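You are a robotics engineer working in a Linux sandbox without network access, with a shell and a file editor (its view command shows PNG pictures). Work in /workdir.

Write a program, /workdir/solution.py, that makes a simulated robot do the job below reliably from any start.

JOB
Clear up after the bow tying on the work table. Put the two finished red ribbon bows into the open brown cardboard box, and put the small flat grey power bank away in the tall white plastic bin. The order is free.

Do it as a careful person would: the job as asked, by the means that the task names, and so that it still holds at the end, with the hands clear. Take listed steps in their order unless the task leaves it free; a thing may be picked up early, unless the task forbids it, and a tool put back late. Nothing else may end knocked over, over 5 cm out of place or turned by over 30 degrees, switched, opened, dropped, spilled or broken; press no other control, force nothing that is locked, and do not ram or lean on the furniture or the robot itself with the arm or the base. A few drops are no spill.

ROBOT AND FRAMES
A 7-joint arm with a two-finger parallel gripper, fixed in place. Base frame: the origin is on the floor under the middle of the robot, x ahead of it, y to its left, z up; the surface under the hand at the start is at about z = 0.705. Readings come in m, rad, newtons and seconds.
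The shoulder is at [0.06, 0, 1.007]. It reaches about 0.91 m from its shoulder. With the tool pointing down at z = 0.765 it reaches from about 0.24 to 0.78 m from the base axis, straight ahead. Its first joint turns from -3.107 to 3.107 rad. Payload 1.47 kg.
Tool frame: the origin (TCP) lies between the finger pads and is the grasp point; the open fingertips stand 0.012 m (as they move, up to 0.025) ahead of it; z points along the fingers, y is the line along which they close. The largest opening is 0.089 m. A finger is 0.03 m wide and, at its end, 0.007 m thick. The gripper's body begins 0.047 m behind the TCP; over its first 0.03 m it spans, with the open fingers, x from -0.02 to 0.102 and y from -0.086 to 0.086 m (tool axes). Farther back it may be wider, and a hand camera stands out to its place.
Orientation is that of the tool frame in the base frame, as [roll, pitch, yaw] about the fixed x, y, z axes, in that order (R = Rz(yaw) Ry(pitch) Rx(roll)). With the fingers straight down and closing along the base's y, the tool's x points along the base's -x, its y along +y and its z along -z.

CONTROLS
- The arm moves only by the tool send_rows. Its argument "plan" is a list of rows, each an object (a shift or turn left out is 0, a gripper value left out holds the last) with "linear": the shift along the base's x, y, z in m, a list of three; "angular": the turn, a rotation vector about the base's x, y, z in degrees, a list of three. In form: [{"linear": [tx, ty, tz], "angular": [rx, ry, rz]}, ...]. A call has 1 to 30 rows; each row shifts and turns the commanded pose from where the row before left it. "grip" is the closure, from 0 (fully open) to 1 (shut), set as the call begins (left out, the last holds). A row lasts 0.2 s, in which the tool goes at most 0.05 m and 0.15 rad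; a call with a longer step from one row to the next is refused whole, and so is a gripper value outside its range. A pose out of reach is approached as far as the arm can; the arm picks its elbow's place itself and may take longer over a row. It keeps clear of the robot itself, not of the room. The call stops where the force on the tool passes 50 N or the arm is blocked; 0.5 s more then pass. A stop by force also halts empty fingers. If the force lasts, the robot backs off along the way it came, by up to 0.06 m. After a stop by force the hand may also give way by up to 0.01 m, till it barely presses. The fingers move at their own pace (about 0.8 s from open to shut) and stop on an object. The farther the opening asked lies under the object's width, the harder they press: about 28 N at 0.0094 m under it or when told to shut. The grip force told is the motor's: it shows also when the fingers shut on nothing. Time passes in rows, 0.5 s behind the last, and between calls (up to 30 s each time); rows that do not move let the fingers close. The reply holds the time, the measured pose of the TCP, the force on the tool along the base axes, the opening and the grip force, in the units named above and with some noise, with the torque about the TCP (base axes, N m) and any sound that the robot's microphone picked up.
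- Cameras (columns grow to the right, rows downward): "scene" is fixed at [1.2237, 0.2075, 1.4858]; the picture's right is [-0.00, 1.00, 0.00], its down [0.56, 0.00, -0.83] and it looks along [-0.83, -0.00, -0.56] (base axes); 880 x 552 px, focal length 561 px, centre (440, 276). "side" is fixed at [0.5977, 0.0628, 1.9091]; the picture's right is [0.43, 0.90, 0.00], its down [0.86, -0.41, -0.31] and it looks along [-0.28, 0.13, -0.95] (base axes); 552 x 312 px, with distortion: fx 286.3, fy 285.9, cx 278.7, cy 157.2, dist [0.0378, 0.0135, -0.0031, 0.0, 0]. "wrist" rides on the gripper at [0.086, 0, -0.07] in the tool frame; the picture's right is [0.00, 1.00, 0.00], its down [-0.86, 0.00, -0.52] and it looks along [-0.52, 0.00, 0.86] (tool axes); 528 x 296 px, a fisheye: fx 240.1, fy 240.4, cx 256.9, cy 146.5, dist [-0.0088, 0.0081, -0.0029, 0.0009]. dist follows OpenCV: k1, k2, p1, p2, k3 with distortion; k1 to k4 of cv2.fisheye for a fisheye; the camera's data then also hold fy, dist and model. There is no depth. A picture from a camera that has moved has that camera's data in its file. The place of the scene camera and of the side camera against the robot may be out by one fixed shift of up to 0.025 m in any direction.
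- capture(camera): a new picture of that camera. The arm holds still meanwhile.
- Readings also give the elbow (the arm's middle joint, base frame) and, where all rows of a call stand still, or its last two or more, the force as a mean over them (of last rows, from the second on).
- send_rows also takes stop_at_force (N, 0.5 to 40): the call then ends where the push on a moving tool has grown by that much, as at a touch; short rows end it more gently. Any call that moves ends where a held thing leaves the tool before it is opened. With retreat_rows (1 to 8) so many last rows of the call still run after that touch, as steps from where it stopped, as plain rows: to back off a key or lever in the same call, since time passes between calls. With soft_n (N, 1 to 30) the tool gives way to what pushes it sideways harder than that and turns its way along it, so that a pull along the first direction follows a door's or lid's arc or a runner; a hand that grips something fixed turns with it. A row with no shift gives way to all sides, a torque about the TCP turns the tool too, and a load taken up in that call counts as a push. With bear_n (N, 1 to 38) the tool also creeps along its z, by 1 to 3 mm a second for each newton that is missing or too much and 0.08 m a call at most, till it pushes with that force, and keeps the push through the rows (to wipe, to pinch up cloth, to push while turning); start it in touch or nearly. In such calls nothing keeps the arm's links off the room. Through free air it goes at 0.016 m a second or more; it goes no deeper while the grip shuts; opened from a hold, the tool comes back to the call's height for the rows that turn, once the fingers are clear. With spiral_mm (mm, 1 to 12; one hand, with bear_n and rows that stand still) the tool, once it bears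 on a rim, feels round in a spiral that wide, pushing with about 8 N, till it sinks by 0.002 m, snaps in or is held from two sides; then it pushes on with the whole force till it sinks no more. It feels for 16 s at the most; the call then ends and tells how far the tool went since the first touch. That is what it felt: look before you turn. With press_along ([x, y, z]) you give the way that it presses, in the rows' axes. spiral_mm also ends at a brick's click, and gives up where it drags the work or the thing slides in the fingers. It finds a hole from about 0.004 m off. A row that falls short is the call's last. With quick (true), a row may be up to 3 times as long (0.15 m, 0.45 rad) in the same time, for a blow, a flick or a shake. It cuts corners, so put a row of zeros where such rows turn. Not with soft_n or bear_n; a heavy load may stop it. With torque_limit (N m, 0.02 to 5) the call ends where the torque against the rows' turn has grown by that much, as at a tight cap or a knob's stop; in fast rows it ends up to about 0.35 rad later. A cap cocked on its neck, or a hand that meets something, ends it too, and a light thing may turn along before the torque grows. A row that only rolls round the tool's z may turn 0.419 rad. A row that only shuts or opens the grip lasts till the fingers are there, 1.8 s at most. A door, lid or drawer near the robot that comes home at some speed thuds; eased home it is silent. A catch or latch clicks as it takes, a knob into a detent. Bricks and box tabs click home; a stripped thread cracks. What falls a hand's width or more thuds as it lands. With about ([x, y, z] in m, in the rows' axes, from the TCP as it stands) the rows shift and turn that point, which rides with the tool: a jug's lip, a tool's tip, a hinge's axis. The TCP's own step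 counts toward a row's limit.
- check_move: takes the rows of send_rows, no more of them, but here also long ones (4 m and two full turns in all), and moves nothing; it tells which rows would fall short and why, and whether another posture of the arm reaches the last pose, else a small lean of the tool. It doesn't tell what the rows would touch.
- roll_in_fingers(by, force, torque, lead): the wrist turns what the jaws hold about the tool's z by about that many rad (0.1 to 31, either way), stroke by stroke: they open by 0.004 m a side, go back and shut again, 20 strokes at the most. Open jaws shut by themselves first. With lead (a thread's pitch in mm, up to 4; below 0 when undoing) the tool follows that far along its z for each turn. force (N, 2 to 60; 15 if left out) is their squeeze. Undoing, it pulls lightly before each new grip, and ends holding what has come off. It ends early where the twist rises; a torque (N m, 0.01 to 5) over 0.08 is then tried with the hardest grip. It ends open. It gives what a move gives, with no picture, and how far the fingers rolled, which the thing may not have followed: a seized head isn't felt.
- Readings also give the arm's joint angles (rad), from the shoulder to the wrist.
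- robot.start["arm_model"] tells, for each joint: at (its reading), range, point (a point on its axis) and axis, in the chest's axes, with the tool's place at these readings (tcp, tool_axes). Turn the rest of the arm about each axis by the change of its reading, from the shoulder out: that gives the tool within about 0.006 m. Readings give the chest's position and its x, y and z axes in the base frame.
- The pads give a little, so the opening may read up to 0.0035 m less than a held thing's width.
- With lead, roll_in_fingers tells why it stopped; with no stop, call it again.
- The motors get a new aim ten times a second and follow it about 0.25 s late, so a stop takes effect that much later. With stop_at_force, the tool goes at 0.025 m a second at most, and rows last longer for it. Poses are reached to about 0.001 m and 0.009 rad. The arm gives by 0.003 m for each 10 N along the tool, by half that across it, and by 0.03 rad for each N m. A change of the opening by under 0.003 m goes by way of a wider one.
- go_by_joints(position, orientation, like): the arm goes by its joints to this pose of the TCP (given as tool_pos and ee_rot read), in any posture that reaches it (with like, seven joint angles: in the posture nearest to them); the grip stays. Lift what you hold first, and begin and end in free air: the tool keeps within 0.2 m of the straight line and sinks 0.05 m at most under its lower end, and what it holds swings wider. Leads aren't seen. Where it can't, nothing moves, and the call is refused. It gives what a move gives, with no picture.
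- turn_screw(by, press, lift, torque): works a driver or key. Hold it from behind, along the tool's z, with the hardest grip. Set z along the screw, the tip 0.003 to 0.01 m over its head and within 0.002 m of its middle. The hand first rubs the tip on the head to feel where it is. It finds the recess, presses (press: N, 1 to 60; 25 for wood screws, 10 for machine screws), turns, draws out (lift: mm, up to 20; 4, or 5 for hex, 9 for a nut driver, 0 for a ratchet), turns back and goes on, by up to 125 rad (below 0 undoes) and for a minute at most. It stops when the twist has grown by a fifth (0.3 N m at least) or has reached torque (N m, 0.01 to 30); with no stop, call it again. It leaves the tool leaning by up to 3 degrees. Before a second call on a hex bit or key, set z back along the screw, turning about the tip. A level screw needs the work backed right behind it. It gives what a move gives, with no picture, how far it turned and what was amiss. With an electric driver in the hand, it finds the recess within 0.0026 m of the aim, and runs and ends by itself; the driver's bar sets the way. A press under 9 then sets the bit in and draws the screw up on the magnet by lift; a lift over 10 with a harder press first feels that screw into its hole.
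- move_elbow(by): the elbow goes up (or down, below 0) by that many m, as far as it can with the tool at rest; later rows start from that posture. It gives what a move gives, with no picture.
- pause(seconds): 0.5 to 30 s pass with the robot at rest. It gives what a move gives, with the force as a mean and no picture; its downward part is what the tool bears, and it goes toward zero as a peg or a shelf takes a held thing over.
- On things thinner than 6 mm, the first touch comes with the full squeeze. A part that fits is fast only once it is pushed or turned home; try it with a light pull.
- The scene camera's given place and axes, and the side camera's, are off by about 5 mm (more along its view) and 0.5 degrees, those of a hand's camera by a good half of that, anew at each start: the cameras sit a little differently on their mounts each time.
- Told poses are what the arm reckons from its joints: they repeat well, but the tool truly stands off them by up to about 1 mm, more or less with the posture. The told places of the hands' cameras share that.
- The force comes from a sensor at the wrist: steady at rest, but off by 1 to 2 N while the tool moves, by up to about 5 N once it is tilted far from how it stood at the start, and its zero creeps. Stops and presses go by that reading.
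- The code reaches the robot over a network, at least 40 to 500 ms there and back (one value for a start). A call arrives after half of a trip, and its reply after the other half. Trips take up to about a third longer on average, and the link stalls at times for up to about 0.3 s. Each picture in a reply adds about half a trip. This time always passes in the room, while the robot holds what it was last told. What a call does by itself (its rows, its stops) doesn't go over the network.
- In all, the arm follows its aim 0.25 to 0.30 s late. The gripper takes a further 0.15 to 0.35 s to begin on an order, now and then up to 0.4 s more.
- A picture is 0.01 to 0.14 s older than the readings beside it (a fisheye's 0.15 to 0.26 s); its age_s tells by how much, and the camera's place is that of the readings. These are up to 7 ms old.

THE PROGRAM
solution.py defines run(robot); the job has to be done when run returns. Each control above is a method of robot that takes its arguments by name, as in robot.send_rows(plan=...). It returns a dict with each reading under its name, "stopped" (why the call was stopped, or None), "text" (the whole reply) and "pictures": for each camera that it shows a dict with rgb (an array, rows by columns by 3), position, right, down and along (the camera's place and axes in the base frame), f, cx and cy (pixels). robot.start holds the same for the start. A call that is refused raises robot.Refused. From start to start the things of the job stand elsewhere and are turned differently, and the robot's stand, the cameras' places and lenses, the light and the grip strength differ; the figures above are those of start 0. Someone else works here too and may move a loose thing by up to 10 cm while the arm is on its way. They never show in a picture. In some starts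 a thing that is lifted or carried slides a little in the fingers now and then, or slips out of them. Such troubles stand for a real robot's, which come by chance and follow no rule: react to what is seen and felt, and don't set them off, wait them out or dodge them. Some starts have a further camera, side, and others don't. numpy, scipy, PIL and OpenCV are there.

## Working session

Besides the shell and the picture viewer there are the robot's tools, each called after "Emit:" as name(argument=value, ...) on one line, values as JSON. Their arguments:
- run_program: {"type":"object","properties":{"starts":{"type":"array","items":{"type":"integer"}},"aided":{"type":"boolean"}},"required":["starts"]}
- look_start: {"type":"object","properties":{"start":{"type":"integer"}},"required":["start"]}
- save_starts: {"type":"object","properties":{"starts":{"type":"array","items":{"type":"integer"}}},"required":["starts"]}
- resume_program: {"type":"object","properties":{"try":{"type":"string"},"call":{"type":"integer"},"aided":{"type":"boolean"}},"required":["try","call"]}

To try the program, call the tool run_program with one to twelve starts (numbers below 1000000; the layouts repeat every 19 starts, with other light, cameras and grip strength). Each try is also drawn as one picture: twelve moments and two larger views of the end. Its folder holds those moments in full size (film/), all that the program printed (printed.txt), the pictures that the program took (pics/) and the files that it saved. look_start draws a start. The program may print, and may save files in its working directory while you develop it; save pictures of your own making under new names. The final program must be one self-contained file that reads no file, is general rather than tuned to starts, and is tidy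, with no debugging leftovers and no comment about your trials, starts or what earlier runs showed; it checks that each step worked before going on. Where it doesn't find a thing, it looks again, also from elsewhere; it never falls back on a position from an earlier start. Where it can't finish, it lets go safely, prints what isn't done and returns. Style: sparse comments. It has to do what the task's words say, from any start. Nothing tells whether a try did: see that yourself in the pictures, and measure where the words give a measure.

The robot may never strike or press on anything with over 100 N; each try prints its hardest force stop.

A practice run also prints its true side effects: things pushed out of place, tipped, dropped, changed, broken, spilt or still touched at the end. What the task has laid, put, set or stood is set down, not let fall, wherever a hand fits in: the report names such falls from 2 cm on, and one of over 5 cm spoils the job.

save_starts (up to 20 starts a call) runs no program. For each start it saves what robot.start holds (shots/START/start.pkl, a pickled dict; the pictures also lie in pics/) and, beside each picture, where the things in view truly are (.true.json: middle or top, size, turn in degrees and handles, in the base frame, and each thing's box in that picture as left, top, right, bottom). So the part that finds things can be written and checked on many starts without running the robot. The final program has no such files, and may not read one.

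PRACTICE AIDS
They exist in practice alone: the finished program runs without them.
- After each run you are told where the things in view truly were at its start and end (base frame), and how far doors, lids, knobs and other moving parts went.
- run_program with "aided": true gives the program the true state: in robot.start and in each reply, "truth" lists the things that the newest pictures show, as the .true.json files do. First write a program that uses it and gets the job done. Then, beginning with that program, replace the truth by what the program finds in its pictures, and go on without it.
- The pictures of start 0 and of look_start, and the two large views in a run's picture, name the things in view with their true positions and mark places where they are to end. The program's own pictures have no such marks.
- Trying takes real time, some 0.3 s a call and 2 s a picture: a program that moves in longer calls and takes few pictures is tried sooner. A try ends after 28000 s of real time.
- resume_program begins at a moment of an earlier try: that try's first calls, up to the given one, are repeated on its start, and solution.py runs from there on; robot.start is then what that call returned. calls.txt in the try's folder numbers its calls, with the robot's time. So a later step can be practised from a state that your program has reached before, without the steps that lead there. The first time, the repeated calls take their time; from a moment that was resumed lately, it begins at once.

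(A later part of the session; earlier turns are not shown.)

View /workdir/tmp/a.png

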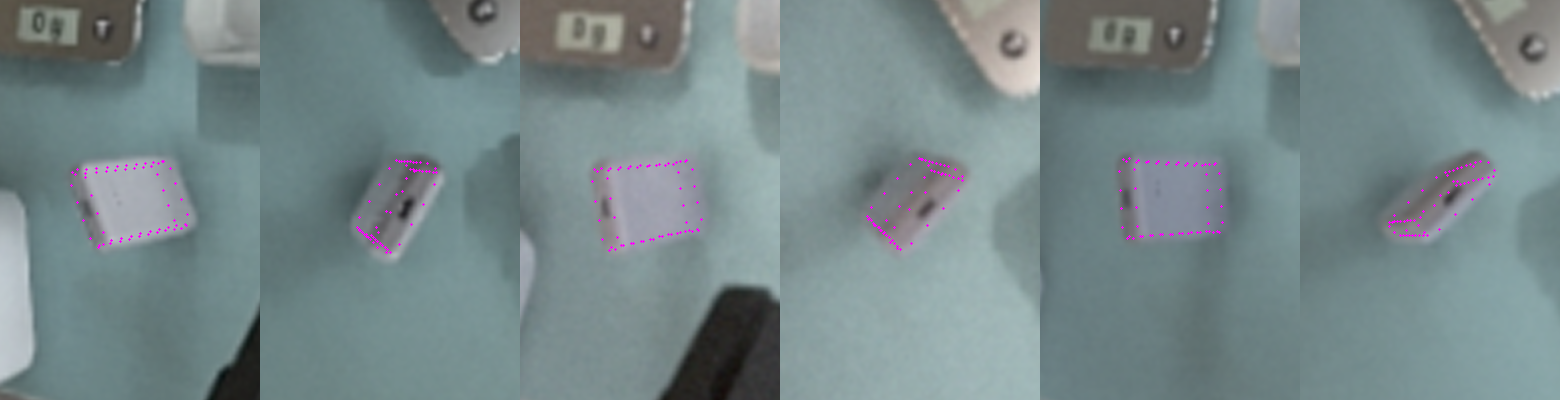

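```bash
cd /workdir && wc -l src/*.py && cat build.sh && cat src/p1.py src/p2.py
```

```text
  184 src/p1.py
  411 src/p2.py
  147 src/p3.py
  184 src/p4.py
  307 src/p5.py
 1233 total
#!/bin/sh
cd /workdir; cat src/p1.py src/p2.py src/p3.py src/p4.py src/p5.py $1 > solution.py && python -c "import solution"
"""Puts the two ribbon bows into the cardboard box and the power bank into the tall bin.

The hand only fits into the bin when it holds the power bank by its thickness, so the bank is
first stood on end, taken again from above, and then lowered until it rests in the bin.

A tool pose is (x, y, z, heading, pitch): the heading is the direction of the tool's x axis,
and the pitch swings the fingers from straight down toward it. Angles are in degrees.
"""
import itertools
from collections import namedtuple

import cv2
import numpy as np
from scipy import ndimage
from scipy.spatial.transform import Rotation

TABLE = 0.705
FLOOR = TABLE + 0.004  # inside the tray, the box or the bin
CLUTTER = 0.05  # height assumed for whatever is not bare table
IMPOSSIBLE = 100.0  # a plan that costs this much is not carried out
UP = np.array([0.0, 0.0, 1.0])

SHOULDER = np.array([0.06, 0.0, 1.007])
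UPPER_ARM, FOREARM, FOREARM_SKEW = 0.2977, 0.3511, np.radians(12.75)
WRIST_BACK, WRIST_OFFSET = 0.247, 0.076
FULL_OPENING = 0.0887

BANK_LENGTH, BANK_WIDTH, BANK_THICKNESS = 0.112, 0.056, 0.020
BOW_COUNT, BOW_AREA = 2, 0.005
LOOK_DOWN = 31.0  # the pitch at which the wrist camera looks straight down

# (azimuth, radius, height) of the tool; the later ones are for looking again
VIEWPOINTS = [(5, 0.38, 1.20), (58, 0.50, 1.18), (-35, 0.42, 1.20), (30, 0.58, 1.15),
              (85, 0.42, 1.20), (35, 0.30, 1.20)]


class Retry(Exception):
    """A step did not work out; look again and start it anew."""


def unit(v):
    return v / (np.linalg.norm(v, axis=-1, keepdims=True) + 1e-12)


def wrap(angle, period=360.0):
    return (angle + period / 2) % period - period / 2


def spin(angle):
    a = np.radians(angle)
    c, s, o = np.cos(a), np.sin(a), np.zeros_like(a)
    return np.stack([np.stack([c, -s, o], -1), np.stack([s, c, o], -1),
                     np.stack([o, o, o + 1], -1)], -2)


def carry(points, origin, rotation):
    return origin[..., None, :] + points @ np.swapaxes(rotation, -1, -2)


def combinations(*values):
    return np.stack(np.meshgrid(*values, indexing="ij"), -1).reshape(-1, len(values)).astype(float)


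def polar(point):
    d = np.asarray(point)[..., :2] - SHOULDER[:2]
    return np.degrees(np.arctan2(d[..., 1], d[..., 0])), np.linalg.norm(d, axis=-1)


def from_polar(azimuth, radius):
    a = np.radians(azimuth)
    return SHOULDER[:2] + np.stack([radius * np.cos(a), radius * np.sin(a)], -1)


# ---------------------------------------------------------------- the arm's geometry

def tool_axes(pose):
    h, p = np.radians(pose[..., 3]), np.radians(pose[..., 4])
    x = np.stack([np.cos(h) * np.cos(p), np.sin(h) * np.cos(p), np.sin(p)], -1)
    z = np.stack([np.cos(h) * np.sin(p), np.sin(h) * np.sin(p), -np.cos(p)], -1)
    return np.stack([x, np.cross(z, x), z], -1)


def raised(pose, by):
    return pose + np.array([0, 0, by, 0, 0])


def unwound(pose):
    """The same pose, with the heading that lies within the last joint's range."""
    pose = np.array(pose, float)
    azimuth = polar(pose)[0]
    pose[..., 3] = azimuth + wrap(pose[..., 3] - azimuth)
    return pose


def fingertip(opening):
    return np.sqrt(0.055 ** 2 - (opening / 2 - 0.0088) ** 2) - 0.030


def knuckle(opening):
    return 0.0512 + 0.39 * opening


def hand_balls(opening):
    """Spheres (x, y, z, radius) in the tool frame: the fingers, and the rest of the hand."""
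    side, tip = opening / 2, fingertip(opening)
    fingers, body = [], []
    for s in (-1, 1):
        for x in (-0.011, 0.011):
            fingers += [(x, s * (side + 0.004), tip - 0.005, 0.005),
                        (x, s * (side + 0.008), -0.010, 0.008)]
        body += [(0, s * (knuckle(opening) - 0.007), -0.052 - 0.15 * opening, 0.008),
                 (0, s * (side + 0.018), -0.036, 0.012),
                 (0, s * 0.026, -0.070, 0.026), (0, s * 0.018, -0.110, 0.033),
                 (0, s * 0.010, -0.145, 0.037), (0, s * 0.042, -0.170, 0.012),
                 (-0.048, s * 0.011, -0.091, 0.009), (-0.048, s * 0.011, -0.124, 0.009)]
    body += [(0.090, 0, -0.089, 0.019), (0.060, 0, -0.118, 0.008)]
    body += [(0, 0, z, 0.039) for z in (-0.180, -0.205, -0.230, -0.255)]
    return np.array(fingers), np.array(body)


Posture = namedtuple("Posture", "balls radii stretch bend roll")


def posture(pose):
    """The elbow-up posture: spheres round wrist and forearm, and how strained it is."""
    axes = tool_axes(pose)
    ahead = axes[..., 2]
    back = pose[..., :3] - WRIST_BACK * ahead
    wrist = back - WRIST_OFFSET * unit((back - SHOULDER) * [1, 1, 0])
    for _ in range(8):
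        d = wrist - SHOULDER
        out, stretch = unit(d * [1, 1, 0]), np.linalg.norm(d, axis=-1)
        cosine = (FOREARM ** 2 + stretch ** 2 - UPPER_ARM ** 2) / (2 * FOREARM * stretch)
        slope = np.arcsin(d[..., 2] / stretch) - np.arccos(np.clip(cosine, -1, 1)) - FOREARM_SKEW
        fore = out * np.cos(slope)[..., None] + UP * np.sin(slope)[..., None]
        along = np.sum(fore * ahead, -1)
        offset = unit(fore - along[..., None] * ahead)
        wrist = 0.3 * wrist + 0.7 * (back - WRIST_OFFSET * offset)
    across = np.cross(offset, ahead)
    balls = [wrist + 0.04 * across, wrist - 0.04 * across, wrist + 0.04 * offset]
    balls += [wrist - k * fore for k in (0, 0.06, 0.12, 0.19, 0.27)]
    radii = np.array([0.04, 0.04, 0.04, 0.04, 0.042, 0.045, 0.05, 0.06])
    plain = polar(pose)[0] - pose[..., 3]
    roll = -np.degrees(np.arctan2(np.sum(offset * axes[..., 1], -1),
                                  np.sum(offset * axes[..., 0], -1)))
    return Posture(np.stack(balls, -2), radii, np.linalg.norm(wrist - SHOULDER, axis=-1),
                   np.degrees(np.arccos(np.clip(along, -1, 1))), plain + wrap(roll - plain))


def excess(value, limit, scale):
    return (np.maximum(value - limit, 0) / scale) ** 2


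def strain(pose):
    """0 for an easy pose, about 1 near a limit of the arm, and large beyond it."""
    p = posture(pose)
    return (excess(p.stretch, 0.625, 0.015) + IMPOSSIBLE * (p.stretch > 0.646)
            + excess(-p.stretch, -0.26, 0.04) + excess(-p.bend, -30, 25)
            + excess(np.abs(p.roll), 135, 15) + excess(np.abs(pose[..., 3] - polar(pose)[0]), 125, 15))


def between(a, b, t):
    """Poses from a to b, going round the arm's base rather than across it."""
    t = np.asarray(t)[:, None]
    poses = a + (b - a) * t
    ends = np.array([polar(a), polar(b)])
    poses[:, :2] = from_polar(*(ends[0] + (ends[1] - ends[0]) * t).T)
    return poses


def travel_lengths(poses):
    """Distance covered along the poses, a turn counting as the shift that takes as long."""
    d = np.diff(poses, axis=0)
    steps = np.maximum(np.linalg.norm(d[:, :3], axis=1), np.linalg.norm(d[:, 3:], axis=1) / 170)
    return np.r_[0, np.cumsum(steps)]


def densify(waypoints, step=0.01):
    poses = [waypoints[0][None]]
    for a, b in zip(waypoints, waypoints[1:]):
        length = travel_lengths(between(a, b, np.linspace(0, 1, 9)))[-1]
        poses.append(between(a, b, np.linspace(0, 1, int(length / step) + 2)[1:]))
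    return np.concatenate(poses)


# ---------------------------------------------------------------- seeing

def soft(x, scale):
    return 0.5 + 0.5 * np.tanh(x / scale)


# Colours are (log brightness, log red/green, log blue/green), the last two less the table's.
def teal(c):
    return soft(0.11 - c[..., 1], 0.04) * soft(0.16 - np.abs(c[..., 2]), 0.04)


def grey(c):
    return soft(0.125 - np.abs(c[..., 1] - 0.255), 0.04) * soft(0.14 - np.abs(c[..., 2]), 0.04)


def brown(c):
    return soft(c[..., 1] - 0.38, 0.06) * soft(-0.24 - c[..., 2], 0.08)


def red(c):
    return soft(c[..., 1] + 1.2 * np.minimum(c[..., 2], 0) - 0.5, 0.1)


def brown_edge(inner, outer):
    return np.maximum(brown(inner) * (1 - brown(outer)), 0.8 * teal(outer) * (1 - teal(inner)))


def grey_edge(inner, outer):
    contrast = np.sum(((inner - outer) * np.float32([0.35, 1, 1])) ** 2, axis=-1)
    # side faces take on some of the table's colour
    tinted = teal(inner) * soft(inner[..., 1] - outer[..., 1] - 0.02, 0.03)
    return np.minimum(grey(inner) + tinted, 1) * (1 - red(outer)) * contrast / (contrast + 0.08 ** 2)


def bin_edge(inner, outer):
    contrast = np.linalg.norm((inner - outer) * np.float32([0.5, 1, 1]), axis=-1)
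    return grey(inner) * contrast / (contrast + 0.05)


def dark_edge(inner, outer):
    return np.tanh(np.maximum(outer[..., 0] - inner[..., 0], 0))


def log_colours(rgb):
    log = np.log(cv2.GaussianBlur(rgb.astype(np.float32), (0, 0), 0.9) + 5)
    return np.dstack([log.mean(2), log[..., 0] - log[..., 1], log[..., 2] - log[..., 1]])


def table_tint(rgb):
    c = log_colours(rgb).reshape(-1, 3)
    c = c[c[:, 0] > np.median(c[:, 0])]
    c = c[c[:, 1] < np.percentile(c[:, 1], 5) + 0.07]
    return np.median(c, 0) * np.float32([0, 1, 1])


class View:
    """A picture of the wrist camera, with the hand and what it holds masked out."""

    def __init__(self, camera, tint, hidden):
        self.camera, self.tint, self.hidden = camera, tint, hidden
        self.position = np.asarray(camera["position"], float)
        self.axes = np.array([camera["right"], camera["down"], camera["along"]], float).T
        colours = log_colours(camera["rgb"]) - tint
        rows, columns = np.indices(colours.shape[:2])
        blind = np.hypot(columns - camera["cx"], rows - camera["cy"]) > 1.08 * camera["f"]
        blind = blind.astype(np.uint8)
        for points in hidden:
            cv2.fillConvexPoly(blind, cv2.convexHull(self.project(points).astype(np.int32)), 1)
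        blind = cv2.dilate(blind, np.ones((9, 9), np.uint8))
        self.data = np.dstack([colours, 1 - blind]).astype(np.float32)

    def without(self, thing):
        """The same picture, with what a thing covers masked out too."""
        a, b = thing.shape.corners[:, None], thing.shape.corners[None]
        points = np.concatenate([(a + (b - a) * t).reshape(-1, 3) for t in (0, 0.25, 0.5)])
        points = carry(points, thing.centre, spin(thing.yaw))
        points = points[(points - self.position) @ self.axes[:, 2] > 0]
        return View(self.camera, self.tint, [*self.hidden, points]) if len(points) else self

    def project(self, points):
        camera, k = self.camera, self.camera["dist"]
        p = ((points - self.position) @ self.axes).astype(np.float32)
        r = np.hypot(p[..., 0], p[..., 1]) + 1e-9
        t = np.minimum(np.arctan2(r, p[..., 2]), 1.5)
        t2 = t * t
        scale = t * (1 + t2 * (k[0] + t2 * (k[1] + t2 * (k[2] + t2 * k[3])))) / r
        return np.stack([camera["cx"] - 0.5 + camera["f"] * scale * p[..., 0],
                         camera["cy"] - 0.5 + camera["fy"] * scale * p[..., 1]], -1)

    def sample(self, points):
        """Colours at a two-dimensional array of points, and whether each is in view."""
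        values = cv2.remap(self.data, self.project(points).astype(np.float32), None,
                           cv2.INTER_LINEAR)
        return values[..., :3], values[..., 3] > 0.99


def hand_outlines(opening):
    """Point sets in the tool frame whose hulls cover the hand as its camera sees it."""
    side, tip = opening / 2, fingertip(opening)
    parts = [[(side, tip), (side + 0.007, tip), (side + 0.014, tip - 0.02),
              (side + 0.016, -0.035), (side - 0.001, -0.035)],
             [(side - 0.003, -0.024), (side + 0.02, -0.022), (knuckle(opening), -0.055),
              (knuckle(opening), -0.075), (0.010, -0.06)]]
    hulls = [np.array([(x, s * y, z) for x in (-0.016, 0.016) for y, z in part])
             for s in (-1, 1) for part in parts]
    return hulls + [combinations([0.02], np.linspace(-0.05, 0.05, 5), [-0.047, -0.09])]


def plane(centre, half_x, half_y, step, yaw=0.0):
    xs, ys = (np.arange(-round(h / step), round(h / step) + 1) * step for h in (half_x, half_y))
    points = combinations(xs, ys, [0]) @ spin(yaw).T + centre
    return points.reshape(len(xs), len(ys), 3)


def colour_map(views, colour, points, unseen=0.0):
    total, count = 0.0, 0
    for view in views:
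        values, seen = view.sample(points)
        total, count = total + colour(values) * seen, count + seen
    return np.where(count > 0, total / np.maximum(count, 1), unseen).astype(np.float32)


class Shape:
    """An upright, possibly tapered block, with sample points along its edges."""

    def __init__(self, top, foot, height, colour=grey, edge=grey_edge, least_score=0.55,
                 corner=0.0, fillet=0.0, lip=0.0, hollow=False):
        self.top, self.foot, self.height = np.array(top) / 2, np.array(foot) / 2, height
        self.colour, self.edge, self.least_score = colour, edge, least_score
        self.corner, self.lip, self.hollow = corner, lip, hollow
        self.corners = np.concatenate([combinations([-x, x], [-y, y], [z]) for (x, y), z in
                                       ((self.top, height / 2), (self.foot, -height / 2))])
        self.inside = combinations(np.linspace(-0.7, 0.7, 5) * self.top[0],
                                   np.linspace(-0.5, 0.5, 3) * self.top[1], [height / 2])
        edges = []
        for quarter in range(4):
            out, along, _ = spin(90.0 * quarter).round().T
            i, j = quarter % 2, 1 - quarter % 2
            wall = unit(out - UP * (self.top[i] - self.foot[i]) / height)
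            rings = [(self.top, 1, bool(lip)), (self.foot, -1, False)]
            if lip:
                rings.append((self.top - lip, 1, True))
            for half, sign, always in rings:
                middle = out * (half[i] - fillet) + sign * UP * (height / 2 - fillet)
                reach = along * (half[j] - corner)
                edges.append((middle - reach, middle + reach, wall, sign * UP, fillet, always))
            foot, top = (np.r_[(out + along)[:2] * (half - corner), z] for half, z in
                         ((self.foot, fillet - height / 2), (self.top - lip, height / 2 - fillet)))
            edges.append((foot, top, wall, along, corner, False))
        samples = []
        for a, b, face, other, radius, always in edges:
            length = np.linalg.norm(b - a)
            count = int(np.clip(length / max(self.top.max(), height / 2) * 5, 2, 10))
            samples += [(a + (b - a) * (k + 0.5) / count, unit(b - a), face, other, radius,
                         always, length / count) for k in range(count)]
        (self.points, self.tangents, self.faces, self.other_faces, self.radii, self.always,
         self.lengths) = map(np.array, zip(*samples))


BOX = Shape((0.22, 0.15), (0.22, 0.15), 0.08, brown, brown_edge, 0.5, hollow=True)
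BIN = Shape((0.299, 0.185), (0.259, 0.142), 0.27, grey, bin_edge, 0.43, corner=0.025,
            lip=0.0095, hollow=True)
FLAT, ON_EDGE, ON_END = (
    Shape(size[:2], size[:2], size[2], corner=0.005, fillet=0.004)
    for size in ((BANK_LENGTH, BANK_WIDTH, BANK_THICKNESS),
                 (BANK_LENGTH, BANK_THICKNESS, BANK_WIDTH),
                 (BANK_WIDTH, BANK_THICKNESS, BANK_LENGTH)))
FINGER = Shape((0.03, 0.007), (0.03, 0.007), 0.04, lambda c: np.ones(c.shape[:-1]), dark_edge)

Thing = namedtuple("Thing", "shape centre yaw score")


def match(views, shape, centres, rotations, probe, pixels=1.5, power=1.0):
    """How well the shape's outline fits the views, for each of many poses (0 to 1).

    Colours are compared a probe's length inside and outside of the outline. A low power makes
    a gap in the outline count more.
    """
    edge_sum = edge_seen = edge_all = fill_sum = fill_seen = 0.0
    for view in views:
        eye = np.einsum("ni,nij->nj", view.position - centres, rotations)
        ray = eye[:, None] - shape.points
        distance = np.linalg.norm(ray, axis=-1, keepdims=True)
        outline = ((np.sum(ray * shape.faces, -1) > 0) ^ (np.sum(ray * shape.other_faces, -1) > 0))
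        normal = np.cross(shape.tangents, ray / distance)
        weight = (outline | shape.always) * shape.lengths * np.linalg.norm(normal, axis=-1)
        outward = np.where(shape.always[:, None], shape.faces, shape.faces + shape.other_faces)
        normal = unit(normal * np.sign(np.sum(normal * outward, -1, keepdims=True)))
        points = shape.points + normal * shape.radii[:, None]
        reach = normal * np.maximum(probe, pixels * distance / view.camera["f"])
        inner, inner_seen = view.sample(carry(points - reach, centres, rotations))
        outer, outer_seen = view.sample(carry(points + reach, centres, rotations))
        seen = weight * (inner_seen & outer_seen)
        edge_sum += np.sum(seen * shape.edge(inner, outer) ** power, 1)
        edge_seen, edge_all = edge_seen + seen.sum(1), np.maximum(edge_all, weight.sum(1))
        values, seen = view.sample(carry(shape.inside, centres, rotations))
        fill_sum, fill_seen = fill_sum + np.sum(shape.colour(values) * seen, 1), fill_seen + seen.sum(1)
    fill = (fill_sum + 0.5) / (fill_seen + 0.5)
    in_view = np.minimum(edge_seen / (0.6 * edge_all + 1e-9), 1)
    return fill * in_view * (edge_sum / (edge_seen + 1e-9)) ** (1 / power)


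def climb(score, start, scales, probes):
    """Pattern search for the best score, with ever finer probes and steps."""
    best = np.array(start, float)
    offsets = combinations(*[[0, -1, 1]] * len(best))
    for probe in probes:
        step = 0.6 * probe * np.array(scales)
        for _ in range(8):
            trials = best + offsets * step
            scores = score(trials, probe)
            index = np.argmax(scores - 2e-3 * np.abs(offsets).sum(1))
            best = trials[index]
            if index == 0:
                break
    return best


def mount_error(shots):
    """How far off the camera sees the open fingers, in the tool frame: its mounting error."""
    def score(errors, probe):
        total = 0.0
        for (view, position, axes), side in itertools.product(shots, (-1, 1)):
            centres = carry(errors + [0, side * (FULL_OPENING / 2 + 0.0035), -0.009], position, axes)
            total += match([view], FINGER, centres, np.tile(axes, (len(errors), 1, 1)), probe, 1.0)
        return total

    return np.clip(climb(score, np.zeros(3), np.ones(3), (0.006, 0.003, 0.0015, 0.0006)), -0.012, 0.012)


def refine(views, thing, coarsest=0.006):
    shape, z = thing.shape, thing.centre[2]

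    def score(p, probe):
        return match(views, shape, np.c_[p[:, :2], np.full(len(p), z)], spin(p[:, 2]), probe)

    probes = [p for p in (0.012, 0.006, 0.003, 0.0015, 0.0008) if p <= coarsest]
    best = climb(score, [*thing.centre[:2], thing.yaw], [1, 1, np.degrees(1 / shape.top[0])], probes)
    centre = np.r_[best[:2], z]
    value = match(views, shape, centre[None], spin(best[2:]), 0.003, pixels=2.8, power=0.3)
    return Thing(shape, centre, best[2], float(value[0]))


def best_of(things):
    return max(things, key=lambda thing: thing.score, default=None)


def polish(views, thing):
    """Refines from several nearby starts, since an edge and its neighbour are easily confused."""
    thing = refine(views, thing, 0.012)
    offsets = combinations([-0.007, 0, 0.007], [-0.007, 0, 0.007], [0]) @ spin(thing.yaw).T
    return best_of(refine(views, thing._replace(centre=thing.centre + d), 0.003) for d in offsets)


def search(views, shape, middle, half, allowed, support=TABLE):
    """The best fitting places of a shape within a square, best first."""
    step = min(0.018, shape.top[1] * 0.45 + 0.002)
    centres = plane(np.r_[middle[:2], support + shape.height / 2], half, half, step)
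    likely = colour_map(views, shape.colour, centres + UP * shape.height / 2, unseen=0.6) > 0.4
    seen = sum(view.sample(centres)[1] for view in views) > 0
    centres = centres[likely & seen & allowed(centres)]
    turns = np.arange(0, 180, min(15, np.degrees(1.3 * step / shape.top[0])))
    if len(centres) == 0:
        return []
    scores = np.array([match(views, shape, centres, spin(np.full(len(centres), yaw)), 0.75 * step)
                       for yaw in turns])
    best, yaws, found = scores.max(0), turns[scores.argmax(0)], []
    while len(found) < 8 and best.max() > 0.1:
        k = best.argmax()
        found.append(refine(views, Thing(shape, centres[k], yaws[k], 0.0), 0.75 * step))
        best[np.linalg.norm(centres - centres[k], axis=1) < 1.9 * step] = 0
    return sorted(found, key=lambda thing: -thing.score)


def shift(a, b):
    """How far a thing has moved between two sightings, at its ends."""
    arm = 0.04 if a.shape is None else a.shape.top[0]
    return np.linalg.norm(a.centre - b.centre) + arm * abs(np.radians(wrap(a.yaw - b.yaw, 180)))


def local(thing, points):
    return (points - thing.centre) @ spin(thing.yaw)


def covers(thing, points, margin=0.0):
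    return np.all(np.abs(local(thing, points)[..., :2]) < thing.shape.top + margin, axis=-1)


def bow_pattern(yaw, step):
    """Weights for a bow whose loops lie along yaw and whose tails lie to the left of that."""
    u, v, _ = np.moveaxis(plane(np.zeros(3), 0.058, 0.058, step) @ spin(yaw), -1, 0)
    r, u = np.hypot(u, v), np.abs(u)
    loops = soft(0.038 - u, 0.004) * np.exp(-(v / 0.006) ** 2)
    beside = (u > 0.019) * (u < 0.052) * np.exp(-((np.abs(v) - 0.016) / 0.004) ** 2)
    beyond = np.exp(-((u - 0.050) / 0.004) ** 2) * (np.abs(v) < 0.016)
    tails = (r > 0.012) * (r < 0.055) * (v > u)
    parts = ((loops, 1.0), (beside, -0.7), (beyond, -0.3), (tails, 0.6))
    return sum(weight * part / part.sum() for part, weight in parts).astype(np.float32)


def bows_near(views, middle, half, step, height=FLOOR + 0.009):
    """Bows within a square, best first; a bow's centre is its knot."""
    points = plane(np.r_[middle[:2], height], half + 0.06, half + 0.06, step)
    redness = colour_map(views, red, points)
    turns = np.arange(0, 360, 4.0)
    scores = np.array([cv2.filter2D(redness, -1, bow_pattern(yaw, step),
                                    borderType=cv2.BORDER_CONSTANT) for yaw in turns])
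    best, yaws, found = scores.max(0), turns[scores.argmax(0)], []
    best[np.abs(points[..., :2] - middle[:2]).max(-1) > half] = 0
    while best.max() > 0.7:
        k = np.unravel_index(best.argmax(), best.shape)
        found.append(Thing(None, points[k], yaws[k], float(best[k])))
        best[np.linalg.norm(points - points[k], axis=-1) < 0.065] = 0
    return found


class Ground:
    """The table as seen from above: where it is, and how far each spot is from any clutter."""

    STEP = 0.004

    def __init__(self, views):
        self.views = views
        self.points = plane(np.r_[SHOULDER[0] + 0.45, SHOULDER[1], TABLE], 0.55, 1.0, self.STEP)
        bare = np.max([colour_map([view], teal, self.points) for view in views], 0) > 0.5
        self.bare = ndimage.binary_opening(ndimage.binary_closing(bare), iterations=2)
        self.table = np.zeros(bare.shape, np.uint8)
        labels, _ = ndimage.label(self.bare)
        sizes = np.bincount(labels.ravel())
        cells = np.argwhere(self.bare & (sizes[labels] > 300))[:, ::-1].astype(np.int32)
        if len(cells):
            cv2.fillConvexPoly(self.table, cv2.convexHull(cells), 1)
        self.inland = ndimage.distance_transform_edt(self.table) * self.STEP
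        self.room = ndimage.distance_transform_edt(self.bare) * self.STEP

    def at(self, layer, points):
        index = np.round((points[..., :2] - self.points[0, 0, :2]) / self.STEP).astype(int)
        index = np.clip(index, 0, np.array(layer.shape) - 1)
        return layer[index[..., 0], index[..., 1]]

    def on_table(self, points):
        return (self.at(self.inland, points) > 0.015) & (polar(points)[1] < 0.92)

    def leave_out(self, thing):
        self.bare |= covers(thing, self.points, 0.02)
        self.room = ndimage.distance_transform_edt(self.bare) * self.STEP

    def bows(self, box):
        """The bows that lie outside the box."""
        points = self.points + UP * 0.013
        mask = ndimage.binary_closing(colour_map(self.views, red, points) > 0.4, iterations=2)
        labels, count = ndimage.label(mask, np.ones((3, 3)))
        found = []
        for label in range(1, count + 1):
            blob = points[labels == label]
            middle = (blob.min(0) + blob.max(0)) / 2
            # the bundle of loose ribbon is far larger than two bows
            if 0.25 < len(blob) * self.STEP ** 2 / BOW_AREA < 4 and self.on_table(middle):
                found += bows_near(self.views, middle, np.ptp(blob, axis=0).max() / 2, 0.002)
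        bows = []
        for bow in sorted(found, key=lambda b: -b.score):
            if all(np.linalg.norm(bow.centre - other.centre) > 0.06 for other in bows):
                bows.append(bow)
        return [bow for bow in bows if not (box and covers(box, bow.centre))]


def red_in_box(views, box):
    """Ribbon on each half of the box's floor, in bows."""
    points = plane(np.r_[box.centre[:2], FLOOR + 0.012], *(BOX.top - 0.002), 0.002, box.yaw)
    redness = np.max([colour_map([view], red, points) for view in views], 0) > 0.4
    return np.array([half.sum() for half in np.array_split(redness, 2)]) * 0.002 ** 2 / BOW_AREA


def box_is_beneath(view, box):
    """Whether the box's opening, as far as a close view shows it, is still where it was."""
    opening = plane(box.centre + UP * BOX.height / 2, *(BOX.top - 0.014), 0.004, box.yaw)
    colours, seen = view.sample(opening)
    return np.sum((brown(colours) + red(colours) < 0.4) & seen) < 0.05 * seen.sum()


class BinFloor:
    """What lies in the bin, mapped in the bin's own frame."""

    STEP, HALF = 0.002, np.array([0.124, 0.066])

    def __init__(self, view, bin_):
        points = plane(np.r_[bin_.centre[:2], FLOOR], *self.HALF, self.STEP, bin_.yaw)
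        light = view.sample(points)[0][..., 0]
        self.light = light - np.median(light)
        bulky = ndimage.binary_opening(self.light < -0.6, iterations=4)
        thin = ndimage.grey_closing(light, 9) - light > 0.18
        footprint = np.round(np.array([BANK_WIDTH, BANK_THICKNESS]) / self.STEP).astype(int) - 1
        self.toll = 0.0
        for mask, margin, weight in ((bulky, 0.012, 60), (thin, 0.006, 5)):
            free = ndimage.distance_transform_edt(~mask) * self.STEP if mask.any() else mask + 1.0
            nearest = ndimage.minimum_filter(free, footprint)
            self.toll = self.toll + weight * excess(-nearest, -margin, margin)

    def toll_at(self, spots):
        """The cost of standing the bank on these spots."""
        return self.toll[tuple(np.round((spots + self.HALF) / self.STEP).astype(int).T)]

    def change(self, other):
        """The area that looks different in the other map, whichever way round that was made."""
        areas = []
        for light in (other.light, other.light[::-1, ::-1]):
            low, high = ndimage.minimum_filter(light, 7), ndimage.maximum_filter(light, 7)
            differs = (self.light > high + 0.06) | (self.light < low - 0.06)
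            areas.append(differs.sum() * self.STEP ** 2)
        return min(areas)
```

```bash
cd /workdir && cat src/p3.py src/p4.py
```

```text
# ---------------------------------------------------------------- moving

class Arm:
    """The robot, and the pose and opening last asked of it."""

    def __init__(self, robot):
        self.robot, self.reply = robot, robot.start
        self.opening = FULL_OPENING
        self.load = self.lost = None
        self.sync()

    def measured(self):
        axes = Rotation.from_euler("xyz", self.reply["ee_rot"]).as_matrix()
        return np.array(self.reply["tool_pos"], float), axes

    def sync(self):
        position, self.axes = self.measured()
        joints = np.degrees(self.reply["joint angles"])
        near = joints[0] + joints[2] - joints[6]
        heading = near + wrap(np.degrees(np.arctan2(self.axes[0, 1], -self.axes[1, 1])) - near)
        self.pose = np.r_[position, heading, np.degrees(np.arcsin(self.axes[2, 0]))]

    def send(self, poses, **options):
        """One row to each pose. False if the arm did not get to the last."""
        for first in range(0, len(poses), 30):
            rows = []
            for pose in poses[first:first + 30]:
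                axes = tool_axes(pose)
                turn = Rotation.from_matrix(axes @ self.axes.T).as_rotvec(degrees=True)
                rows.append({"linear": (pose[:3] - self.pose[:3]).tolist(), "angular": turn.tolist()})
                self.pose, self.axes = pose, axes
            self.reply = self.robot.send_rows(plan=rows, **options)
            position, axes = self.measured()
            astray = (np.linalg.norm(position - self.pose[:3]) > 0.012
                      or Rotation.from_matrix(axes @ self.axes.T).magnitude() > 0.07)
            if self.reply["stopped"] or astray or any(k.startswith("out of reach") for k in self.reply):
                self.sync()
                return False
        return True

    def follow(self, waypoints, step=0.04, **options):
        poses = densify([self.pose, *waypoints], 0.002)
        covered = travel_lengths(poses)
        count = int(np.ceil(covered[-1] / step + 1e-6))
        steps = np.ones(count) if step < 0.012 else np.r_[0.3, 0.7, np.ones(count - 1), 0.6, 0.25, 0]
        marks = np.cumsum(steps) / steps.sum() * covered[-1]
        return self.send(np.stack([np.interp(marks, covered, c) for c in poses.T], -1), **options)

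    def check_load(self):
        if self.load and not self.holding():
            self.load, self.lost = None, self.load
            raise Retry("it slipped out of the fingers")

    def move(self, *waypoints, **options):
        arrived = self.follow(waypoints, **options)
        self.check_load()
        if not arrived:
            raise Retry(self.reply["stopped"] or "a pose was out of reach")

    def feel(self, waypoints, step=0.005, force=4):
        """Moves slowly. False if something was touched on the way."""
        arrived = self.follow(waypoints, step, stop_at_force=force)
        self.check_load()
        return arrived

    def touch_down(self, pose, lead):
        """Lowers the load from above the pose. True once it is felt to rest."""
        return not (self.feel([raised(pose, lead)]) and self.feel([raised(pose, -0.025)], 0.0015, 2.5))

    def grip(self, opening):
        self.opening = opening
        self.reply = self.robot.send_rows(plan=[{}], grip=float(1 - opening / FULL_OPENING))
        self.sync()

    def rest_at(self, z):
        """Goes to a height close by, and tells the upward force on the tool there."""
        self.send([raised(self.pose, z - self.pose[2])] * 5)
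        return self.reply["force"][2]

    def holding(self):
        return self.load is not None and self.reply["width"] > self.opening + 0.0008


def distance_to(thing, points):
    """Distance from points to a block, or to the walls of a hollow one."""
    shape, p = thing.shape, local(thing, points)
    level = np.clip(p[..., 2:] / shape.height + 0.5, 0, 1)
    q = np.abs(p[..., :2]) - (shape.foot + (shape.top - shape.lip - shape.foot) * level) + shape.corner
    side = np.linalg.norm(np.maximum(q, 0), axis=-1) + np.minimum(q.max(-1), 0) - shape.corner
    if shape.hollow:
        side = np.maximum(-side, side - shape.lip)
    above = p[..., 2] - shape.height / 2
    return np.hypot(np.maximum(side, 0), np.maximum(above, 0)) + np.minimum(np.maximum(side, above), 0)


def gaps(poses, opening, load, things, ground=None):
    """How far the arm and its load are from each thing, from the clutter and from the table."""
    fingers, body = hand_balls(opening)
    tips = fingers if load is None else np.concatenate([fingers, load.balls])
    balls, arm = np.concatenate([tips, body]), posture(poses)
    points = np.concatenate([carry(balls[:, :3], poses[..., :3], tool_axes(poses)), arm.balls], -2)
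    radii = np.r_[balls[:, 3], arm.radii]
    height = points[..., 2] - TABLE
    distances = [distance_to(thing, points) - radii for thing in things if thing]
    distances.append((height - radii)[..., len(tips):])
    if ground:
        distances.append(np.maximum(ground.at(ground.room, points), height - CLUTTER) - radii)
    return np.array([d.min(-1) for d in distances])


def discomfort(poses, lifts, wanted, *situation):
    """A cost for lacking the wanted clearance, or ease, at poses and straight above them."""
    costs = []
    for lift in lifts:
        room = gaps(raised(poses, lift), *situation)
        costs.append(np.sum(8 * excess(-room, -wanted, wanted) + IMPOSSIBLE * (room < 0.004), 0)
                     + strain(raised(poses, lift)))
    return np.max(costs, 0)


def at_height(pose, z):
    """The pose raised to z, drawn in toward the base as far as the arm's reach demands."""
    azimuth, radius = polar(pose)
    options = np.tile(pose, (12, 1))
    options[:, :2] = from_polar(azimuth, radius - 0.02 * np.arange(12))
    options[:, 2] = max(z, pose[2])
    return options[np.argmax(posture(options).stretch < 0.63)]


def route(start, goal, clearance):
    """The cheapest clear way: direct, or up, across and down."""
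    ways = [[goal]]
    for z in np.arange(min(start[2], goal[2]) + 0.03, 1.24, 0.035):
        up, down = at_height(start, z), at_height(goal, z)
        ways += [[up, down, goal], [up, goal], [down, goal]]
    least = np.minimum(clearance(np.array([start, goal])).min(1), 0.012)[:, None] - 0.003
    costs = []
    for way in ways:
        poses = densify([start, *way])
        room = clearance(poses)
        toll = 1 + excess(-room, -0.04, 0.01).sum(0) + 3 * strain(poses)
        costs.append(np.sum(toll[1:] * np.diff(travel_lengths(poses))) + 1e3 * np.any(room < least))
    if min(costs) > 1e3:
        raise Retry("there is no clear way")
    return ways[np.argmin(costs)]


# ---------------------------------------------------------------- planning

# turn and along are relative to the thing's long axis and centre; height is that of the tool
Grip = namedtuple("Grip", "turn pitch along height opening")
Load = namedtuple("Load", "balls corners centre")

HELD_BOW = Load(np.array([[0, 0, 0.03, 0.06]]),
                combinations([-0.043, 0.043], [-0.008, 0.008], [0.01, 0.03]), None)
KNOT_WIDTH = 0.016
# the tool's height over the support at which the fingertips reach the knot but not the tails' roots
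KNOT_GRIP = 0.0298

# (pitch when the lying bank is taken, swing that stands it on end or 0 for only carrying it)
SWINGS = [(45, -90), (35, -90), (25, -90), (-35, 90), (-25, 90), (0, 0), (12, 0), (-12, 0), (25, 0)]
# for the standing bank: from the deepest grip to the one that reaches farthest
TOP_GRIPS = [Grip(turn, *grip, 0.05)
             for grip in ((12, -0.003, 0.808), (18, -0.008, 0.814), (22, -0.014, 0.820))
             for turn in (0, 180)]


def grip_pose(thing, grip):
    heading = thing.yaw + grip.turn
    place = thing.centre[:2] + grip.along * spin(heading)[:2, 0]
    return unwound(np.r_[place, grip.height, heading, grip.pitch])


def held_bank(bank, pose):
    """The bank in the frame of the tool that grips it at this pose."""
    axes = tool_axes(pose)
    centre, rotation = (bank.centre - pose[:3]) @ axes, axes.T @ spin(bank.yaw)
    half = np.r_[bank.shape.top, bank.shape.height / 2] - 0.01
    balls = carry(combinations(*(np.linspace(-h, h, int(h / 0.011) + 1) for h in half)),
                  centre, rotation)
    return Load(np.c_[balls, np.full(len(balls), 0.012)],
                carry(bank.shape.corners, centre, rotation), centre)


def poses_placing(point, places, headings, pitches):
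    """Tool poses that bring a point of the tool frame to the places."""
    poses = np.c_[places, headings, pitches]
    poses[:, :3] -= tool_axes(poses) @ point
    return unwound(poses)


def plan_bow_grip(bow, support, things):
    grips = [Grip(turn, 0, 0, support + KNOT_GRIP + 0.0015, 0.04) for turn in (0, 180)]
    poses = np.array([grip_pose(bow, grip) for grip in grips])
    costs = discomfort(poses, (0, 0.07), 0.02, 0.04, None, things)
    costs += np.abs(poses[:, 3] - polar(poses)[0]) / 180
    if costs.min() > IMPOSSIBLE:
        raise Retry("a bow lies where the hand can't get at it")
    return grips[costs.argmin()]


def plan_bow_release(box, end, tails, heading):
    """Poses for laying a bow in one end of the box: over it, at its rim, and at its floor.

    The last stretch leads away from the hanging tails, so that they come to lie flat.
    """
    place = box.centre + 0.052 * end * spin(box.yaw)[:, 0]
    poses = unwound(np.array([[*place[:2], FLOOR, box.yaw + turn, 0] for turn in (0, 180)]))
    pose = poses[np.argmin(strain(raised(poses, 0.05)) + np.abs(poses[:, 3] - heading) / 180)]
    aside = np.r_[tails * spin(pose[3])[:, 1], 0, 0]
    return [raised(pose + by * aside, lift) for by, lift in ((0.018, 0.2), (0.018, 0.1), (-0.008, 0.043))]


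def lying_grip(shape, turn, pitch, swing):
    """A grip across the lying bank, toward the end that the swing brings to the top."""
    width, tilt = 2 * shape.top[1], np.radians(abs(pitch))
    tips = TABLE + max(0.001, shape.height - 0.04)
    height = tips + fingertip(width) * np.cos(tilt) + 0.015 * np.sin(tilt)
    return Grip(turn, pitch, 0.025 * np.sign(swing), height, width + 0.024)


def ease_of_taking(spots, yaws, grips, things):
    """The cost of the best of these grips, for the bank at each spot and yaw."""
    costs = []
    for grip in grips:
        places = spots + grip.along * spin(yaws + grip.turn)[:, :, 0]
        poses = np.c_[places[:, :2], 0 * yaws + grip.height, yaws + grip.turn, 0 * yaws + grip.pitch]
        costs.append(discomfort(unwound(poses), (0, 0.09), 0.05, grip.opening, None, things))
    return np.min(costs, 0)


def free_spots(bank, ground):
    spots = plane(np.r_[bank.centre[:2], 0], 0.39, 0.39, 0.03).reshape(-1, 3)
    free = np.minimum(ground.at(ground.room, spots), ground.at(ground.inland, spots) - 0.04)
    costs = 4 * excess(-free, -0.07, 0.03) + 5 * np.linalg.norm(spots[:, :2] - bank.centre[:2], axis=1)
    chosen = [k for k in np.argsort(costs)[:90] if free[k] > 0.03]
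    if not chosen:
        raise Retry("there is no free spot on the table")
    return spots[chosen], costs[chosen]


def plan_stand_up(bank, things, ground, tried):
    """A grip on the lying bank, the pose for setting it down, and how it will then be.

    It is stood on end if there is room for that, or else laid where there will be.
    """
    spots, spot_costs = free_spots(bank, ground)
    index, headings = combinations(range(len(spots)), np.arange(-180, 180, 15)).T
    spots, spot_costs = spots[index.astype(int)], spot_costs[index.astype(int)]
    standing_yaws = headings + (90 if bank.shape is FLAT else 0)
    stood = ease_of_taking(spots, standing_yaws, TOP_GRIPS[:2], things)
    laid = 6 + ease_of_taking(spots, headings, [lying_grip(bank.shape, turn, *SWINGS[1])
                                                for turn in (0, 180)], things)
    least, plan = IMPOSSIBLE, None
    for (pitch, swing), turn in itertools.product(SWINGS, (0, 180)):
        shape, yaws, later = (ON_END, standing_yaws, stood) if swing else (bank.shape, headings, laid)
        grip = lying_grip(bank.shape, turn, pitch, swing)
        pose = grip_pose(bank, grip)
        costs = (spot_costs + later + ((pitch + swing / 2) / 20) ** 2 + 2 * tried.count(grip) ** 2
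                 + discomfort(pose, (0, 0.04, 0.08), 0.03, grip.opening, None, things, ground))
        if costs.min() >= least:
            continue
        load, places = held_bank(bank, pose), spots + UP * (TABLE + shape.height / 2)
        poses = poses_placing(load.centre, places, headings, 0 * headings + pitch + swing)
        costs += np.abs(poses[:, 3] - pose[3]) / 180
        costs += discomfort(poses, (0, 0.08), 0.04, grip.opening, load, things, ground)
        k = costs.argmin()
        if costs[k] < least:
            least, plan = costs[k], (grip, poses[k], Thing(shape, places[k], yaws[k], 1.0))
    if plan is None:
        raise Retry("there is no room to take the power bank")
    return plan


def plan_landing(bin_, floor, load, pitch):
    """The pose at which the bank stands in the bin, its cost, and how far short it ends."""
    options = combinations(np.arange(-0.09, 0.091, 0.005), np.arange(-0.008, 0.009, 0.004),
                           [0, 180], [-5, 0, 5, 10], [0, 0.015, 0.04])
    _, _, turn, lean, short = options.T
    feet = bin_.centre + options[:, :2] @ spin(bin_.yaw)[:, :2].T
    feet[:, 2] = FLOOR + short + BANK_WIDTH / 2 * np.abs(np.sin(np.radians(lean)))
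    foot = load.centre - BANK_LENGTH / 2 * tool_axes(np.array([0, 0, 0, 0, pitch]))[2]
    poses = poses_placing(foot, feet, bin_.yaw + turn, pitch + lean)
    costs = (floor.toll_at(options[:, :2]) + (lean / 7) ** 2 + 800 * short
             + discomfort(poses, (0, 0.05), 0.018, 0.03, load, [bin_]))
    k = costs.argmin()
    return poses[k], costs[k], short[k]


def plan_top_grip(bank, things, bin_, floor, tried):
    """The grip on the standing bank with which it is best set down in the bin."""
    options = []
    for grip in TOP_GRIPS:
        pose = grip_pose(bank, grip)
        landing, cost, _ = plan_landing(bin_, floor, held_bank(bank, pose), grip.pitch)
        cost += discomfort(pose, (0, 0.1), 0.04, grip.opening, None, things)
        cost += 0.5 * tried.count(grip) ** 2
        options.append((cost + 150 * (grip.height - 0.808) + abs(pose[3] - landing[3]) / 180, grip))
    cost, grip = min(options)
    if cost > IMPOSSIBLE:
        raise Retry("the power bank can't be taken and set down in the bin")
    return grip


def plan_descent(bin_, landing, load):
    """The clearest way from above the bin's rim to just above the landing, level by level."""
    ahead = spin(landing[3])[:, 0]
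    shifts, leans = np.arange(-18, 9) * 0.01, np.arange(-4, 9) * 5.0
    lifts = np.arange(0.05, BIN.height + 0.05, 0.02)
    lift, along, lean = combinations(lifts, shifts, leans).T
    poses = landing + np.c_[along[:, None] * ahead[:2], lift, 0 * lean, lean]
    poses = poses.reshape(len(lifts), len(shifts), len(leans), 5)
    costs = discomfort(poses, (0,), 0.03, 0.03, load, [bin_])
    costs[0] += 1e4 * (np.abs(shifts)[:, None] + np.abs(leans) > 0)
    # the way begins where the camera sees the rim well
    costs[-1] += (((poses[-1, ..., :3] - bin_.centre) @ ahead + 0.045) / 0.03) ** 2
    costs[-1] += ((poses[-1, ..., 4] - LOOK_DOWN) / 10) ** 2
    effort = 0.1 * np.abs(combinations([-1, 0, 1], [-1, 0, 1])).sum(1).reshape(3, 3)
    for k in range(1, len(lifts)):
        costs[k] += ndimage.grey_erosion(costs[k - 1], structure=-effort, mode="constant", cval=1e9)
    i, j = np.unravel_index(costs[-1].argmin(), costs[-1].shape)
    way = [poses[-1, i, j]]
    for k in range(len(lifts) - 2, -1, -1):
        window = np.pad(costs[k], 1, constant_values=1e9)[i:i + 3, j:j + 3] + effort
        i, j = np.array([i, j]) + np.unravel_index(window.argmin(), (3, 3)) - 1
        way.append(poses[k, i, j])
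    if discomfort(np.array(way), (0,), 0.01, 0.03, load, [bin_]).max() > IMPOSSIBLE:
        raise Retry("the hand doesn't fit into the bin")
    return way
```

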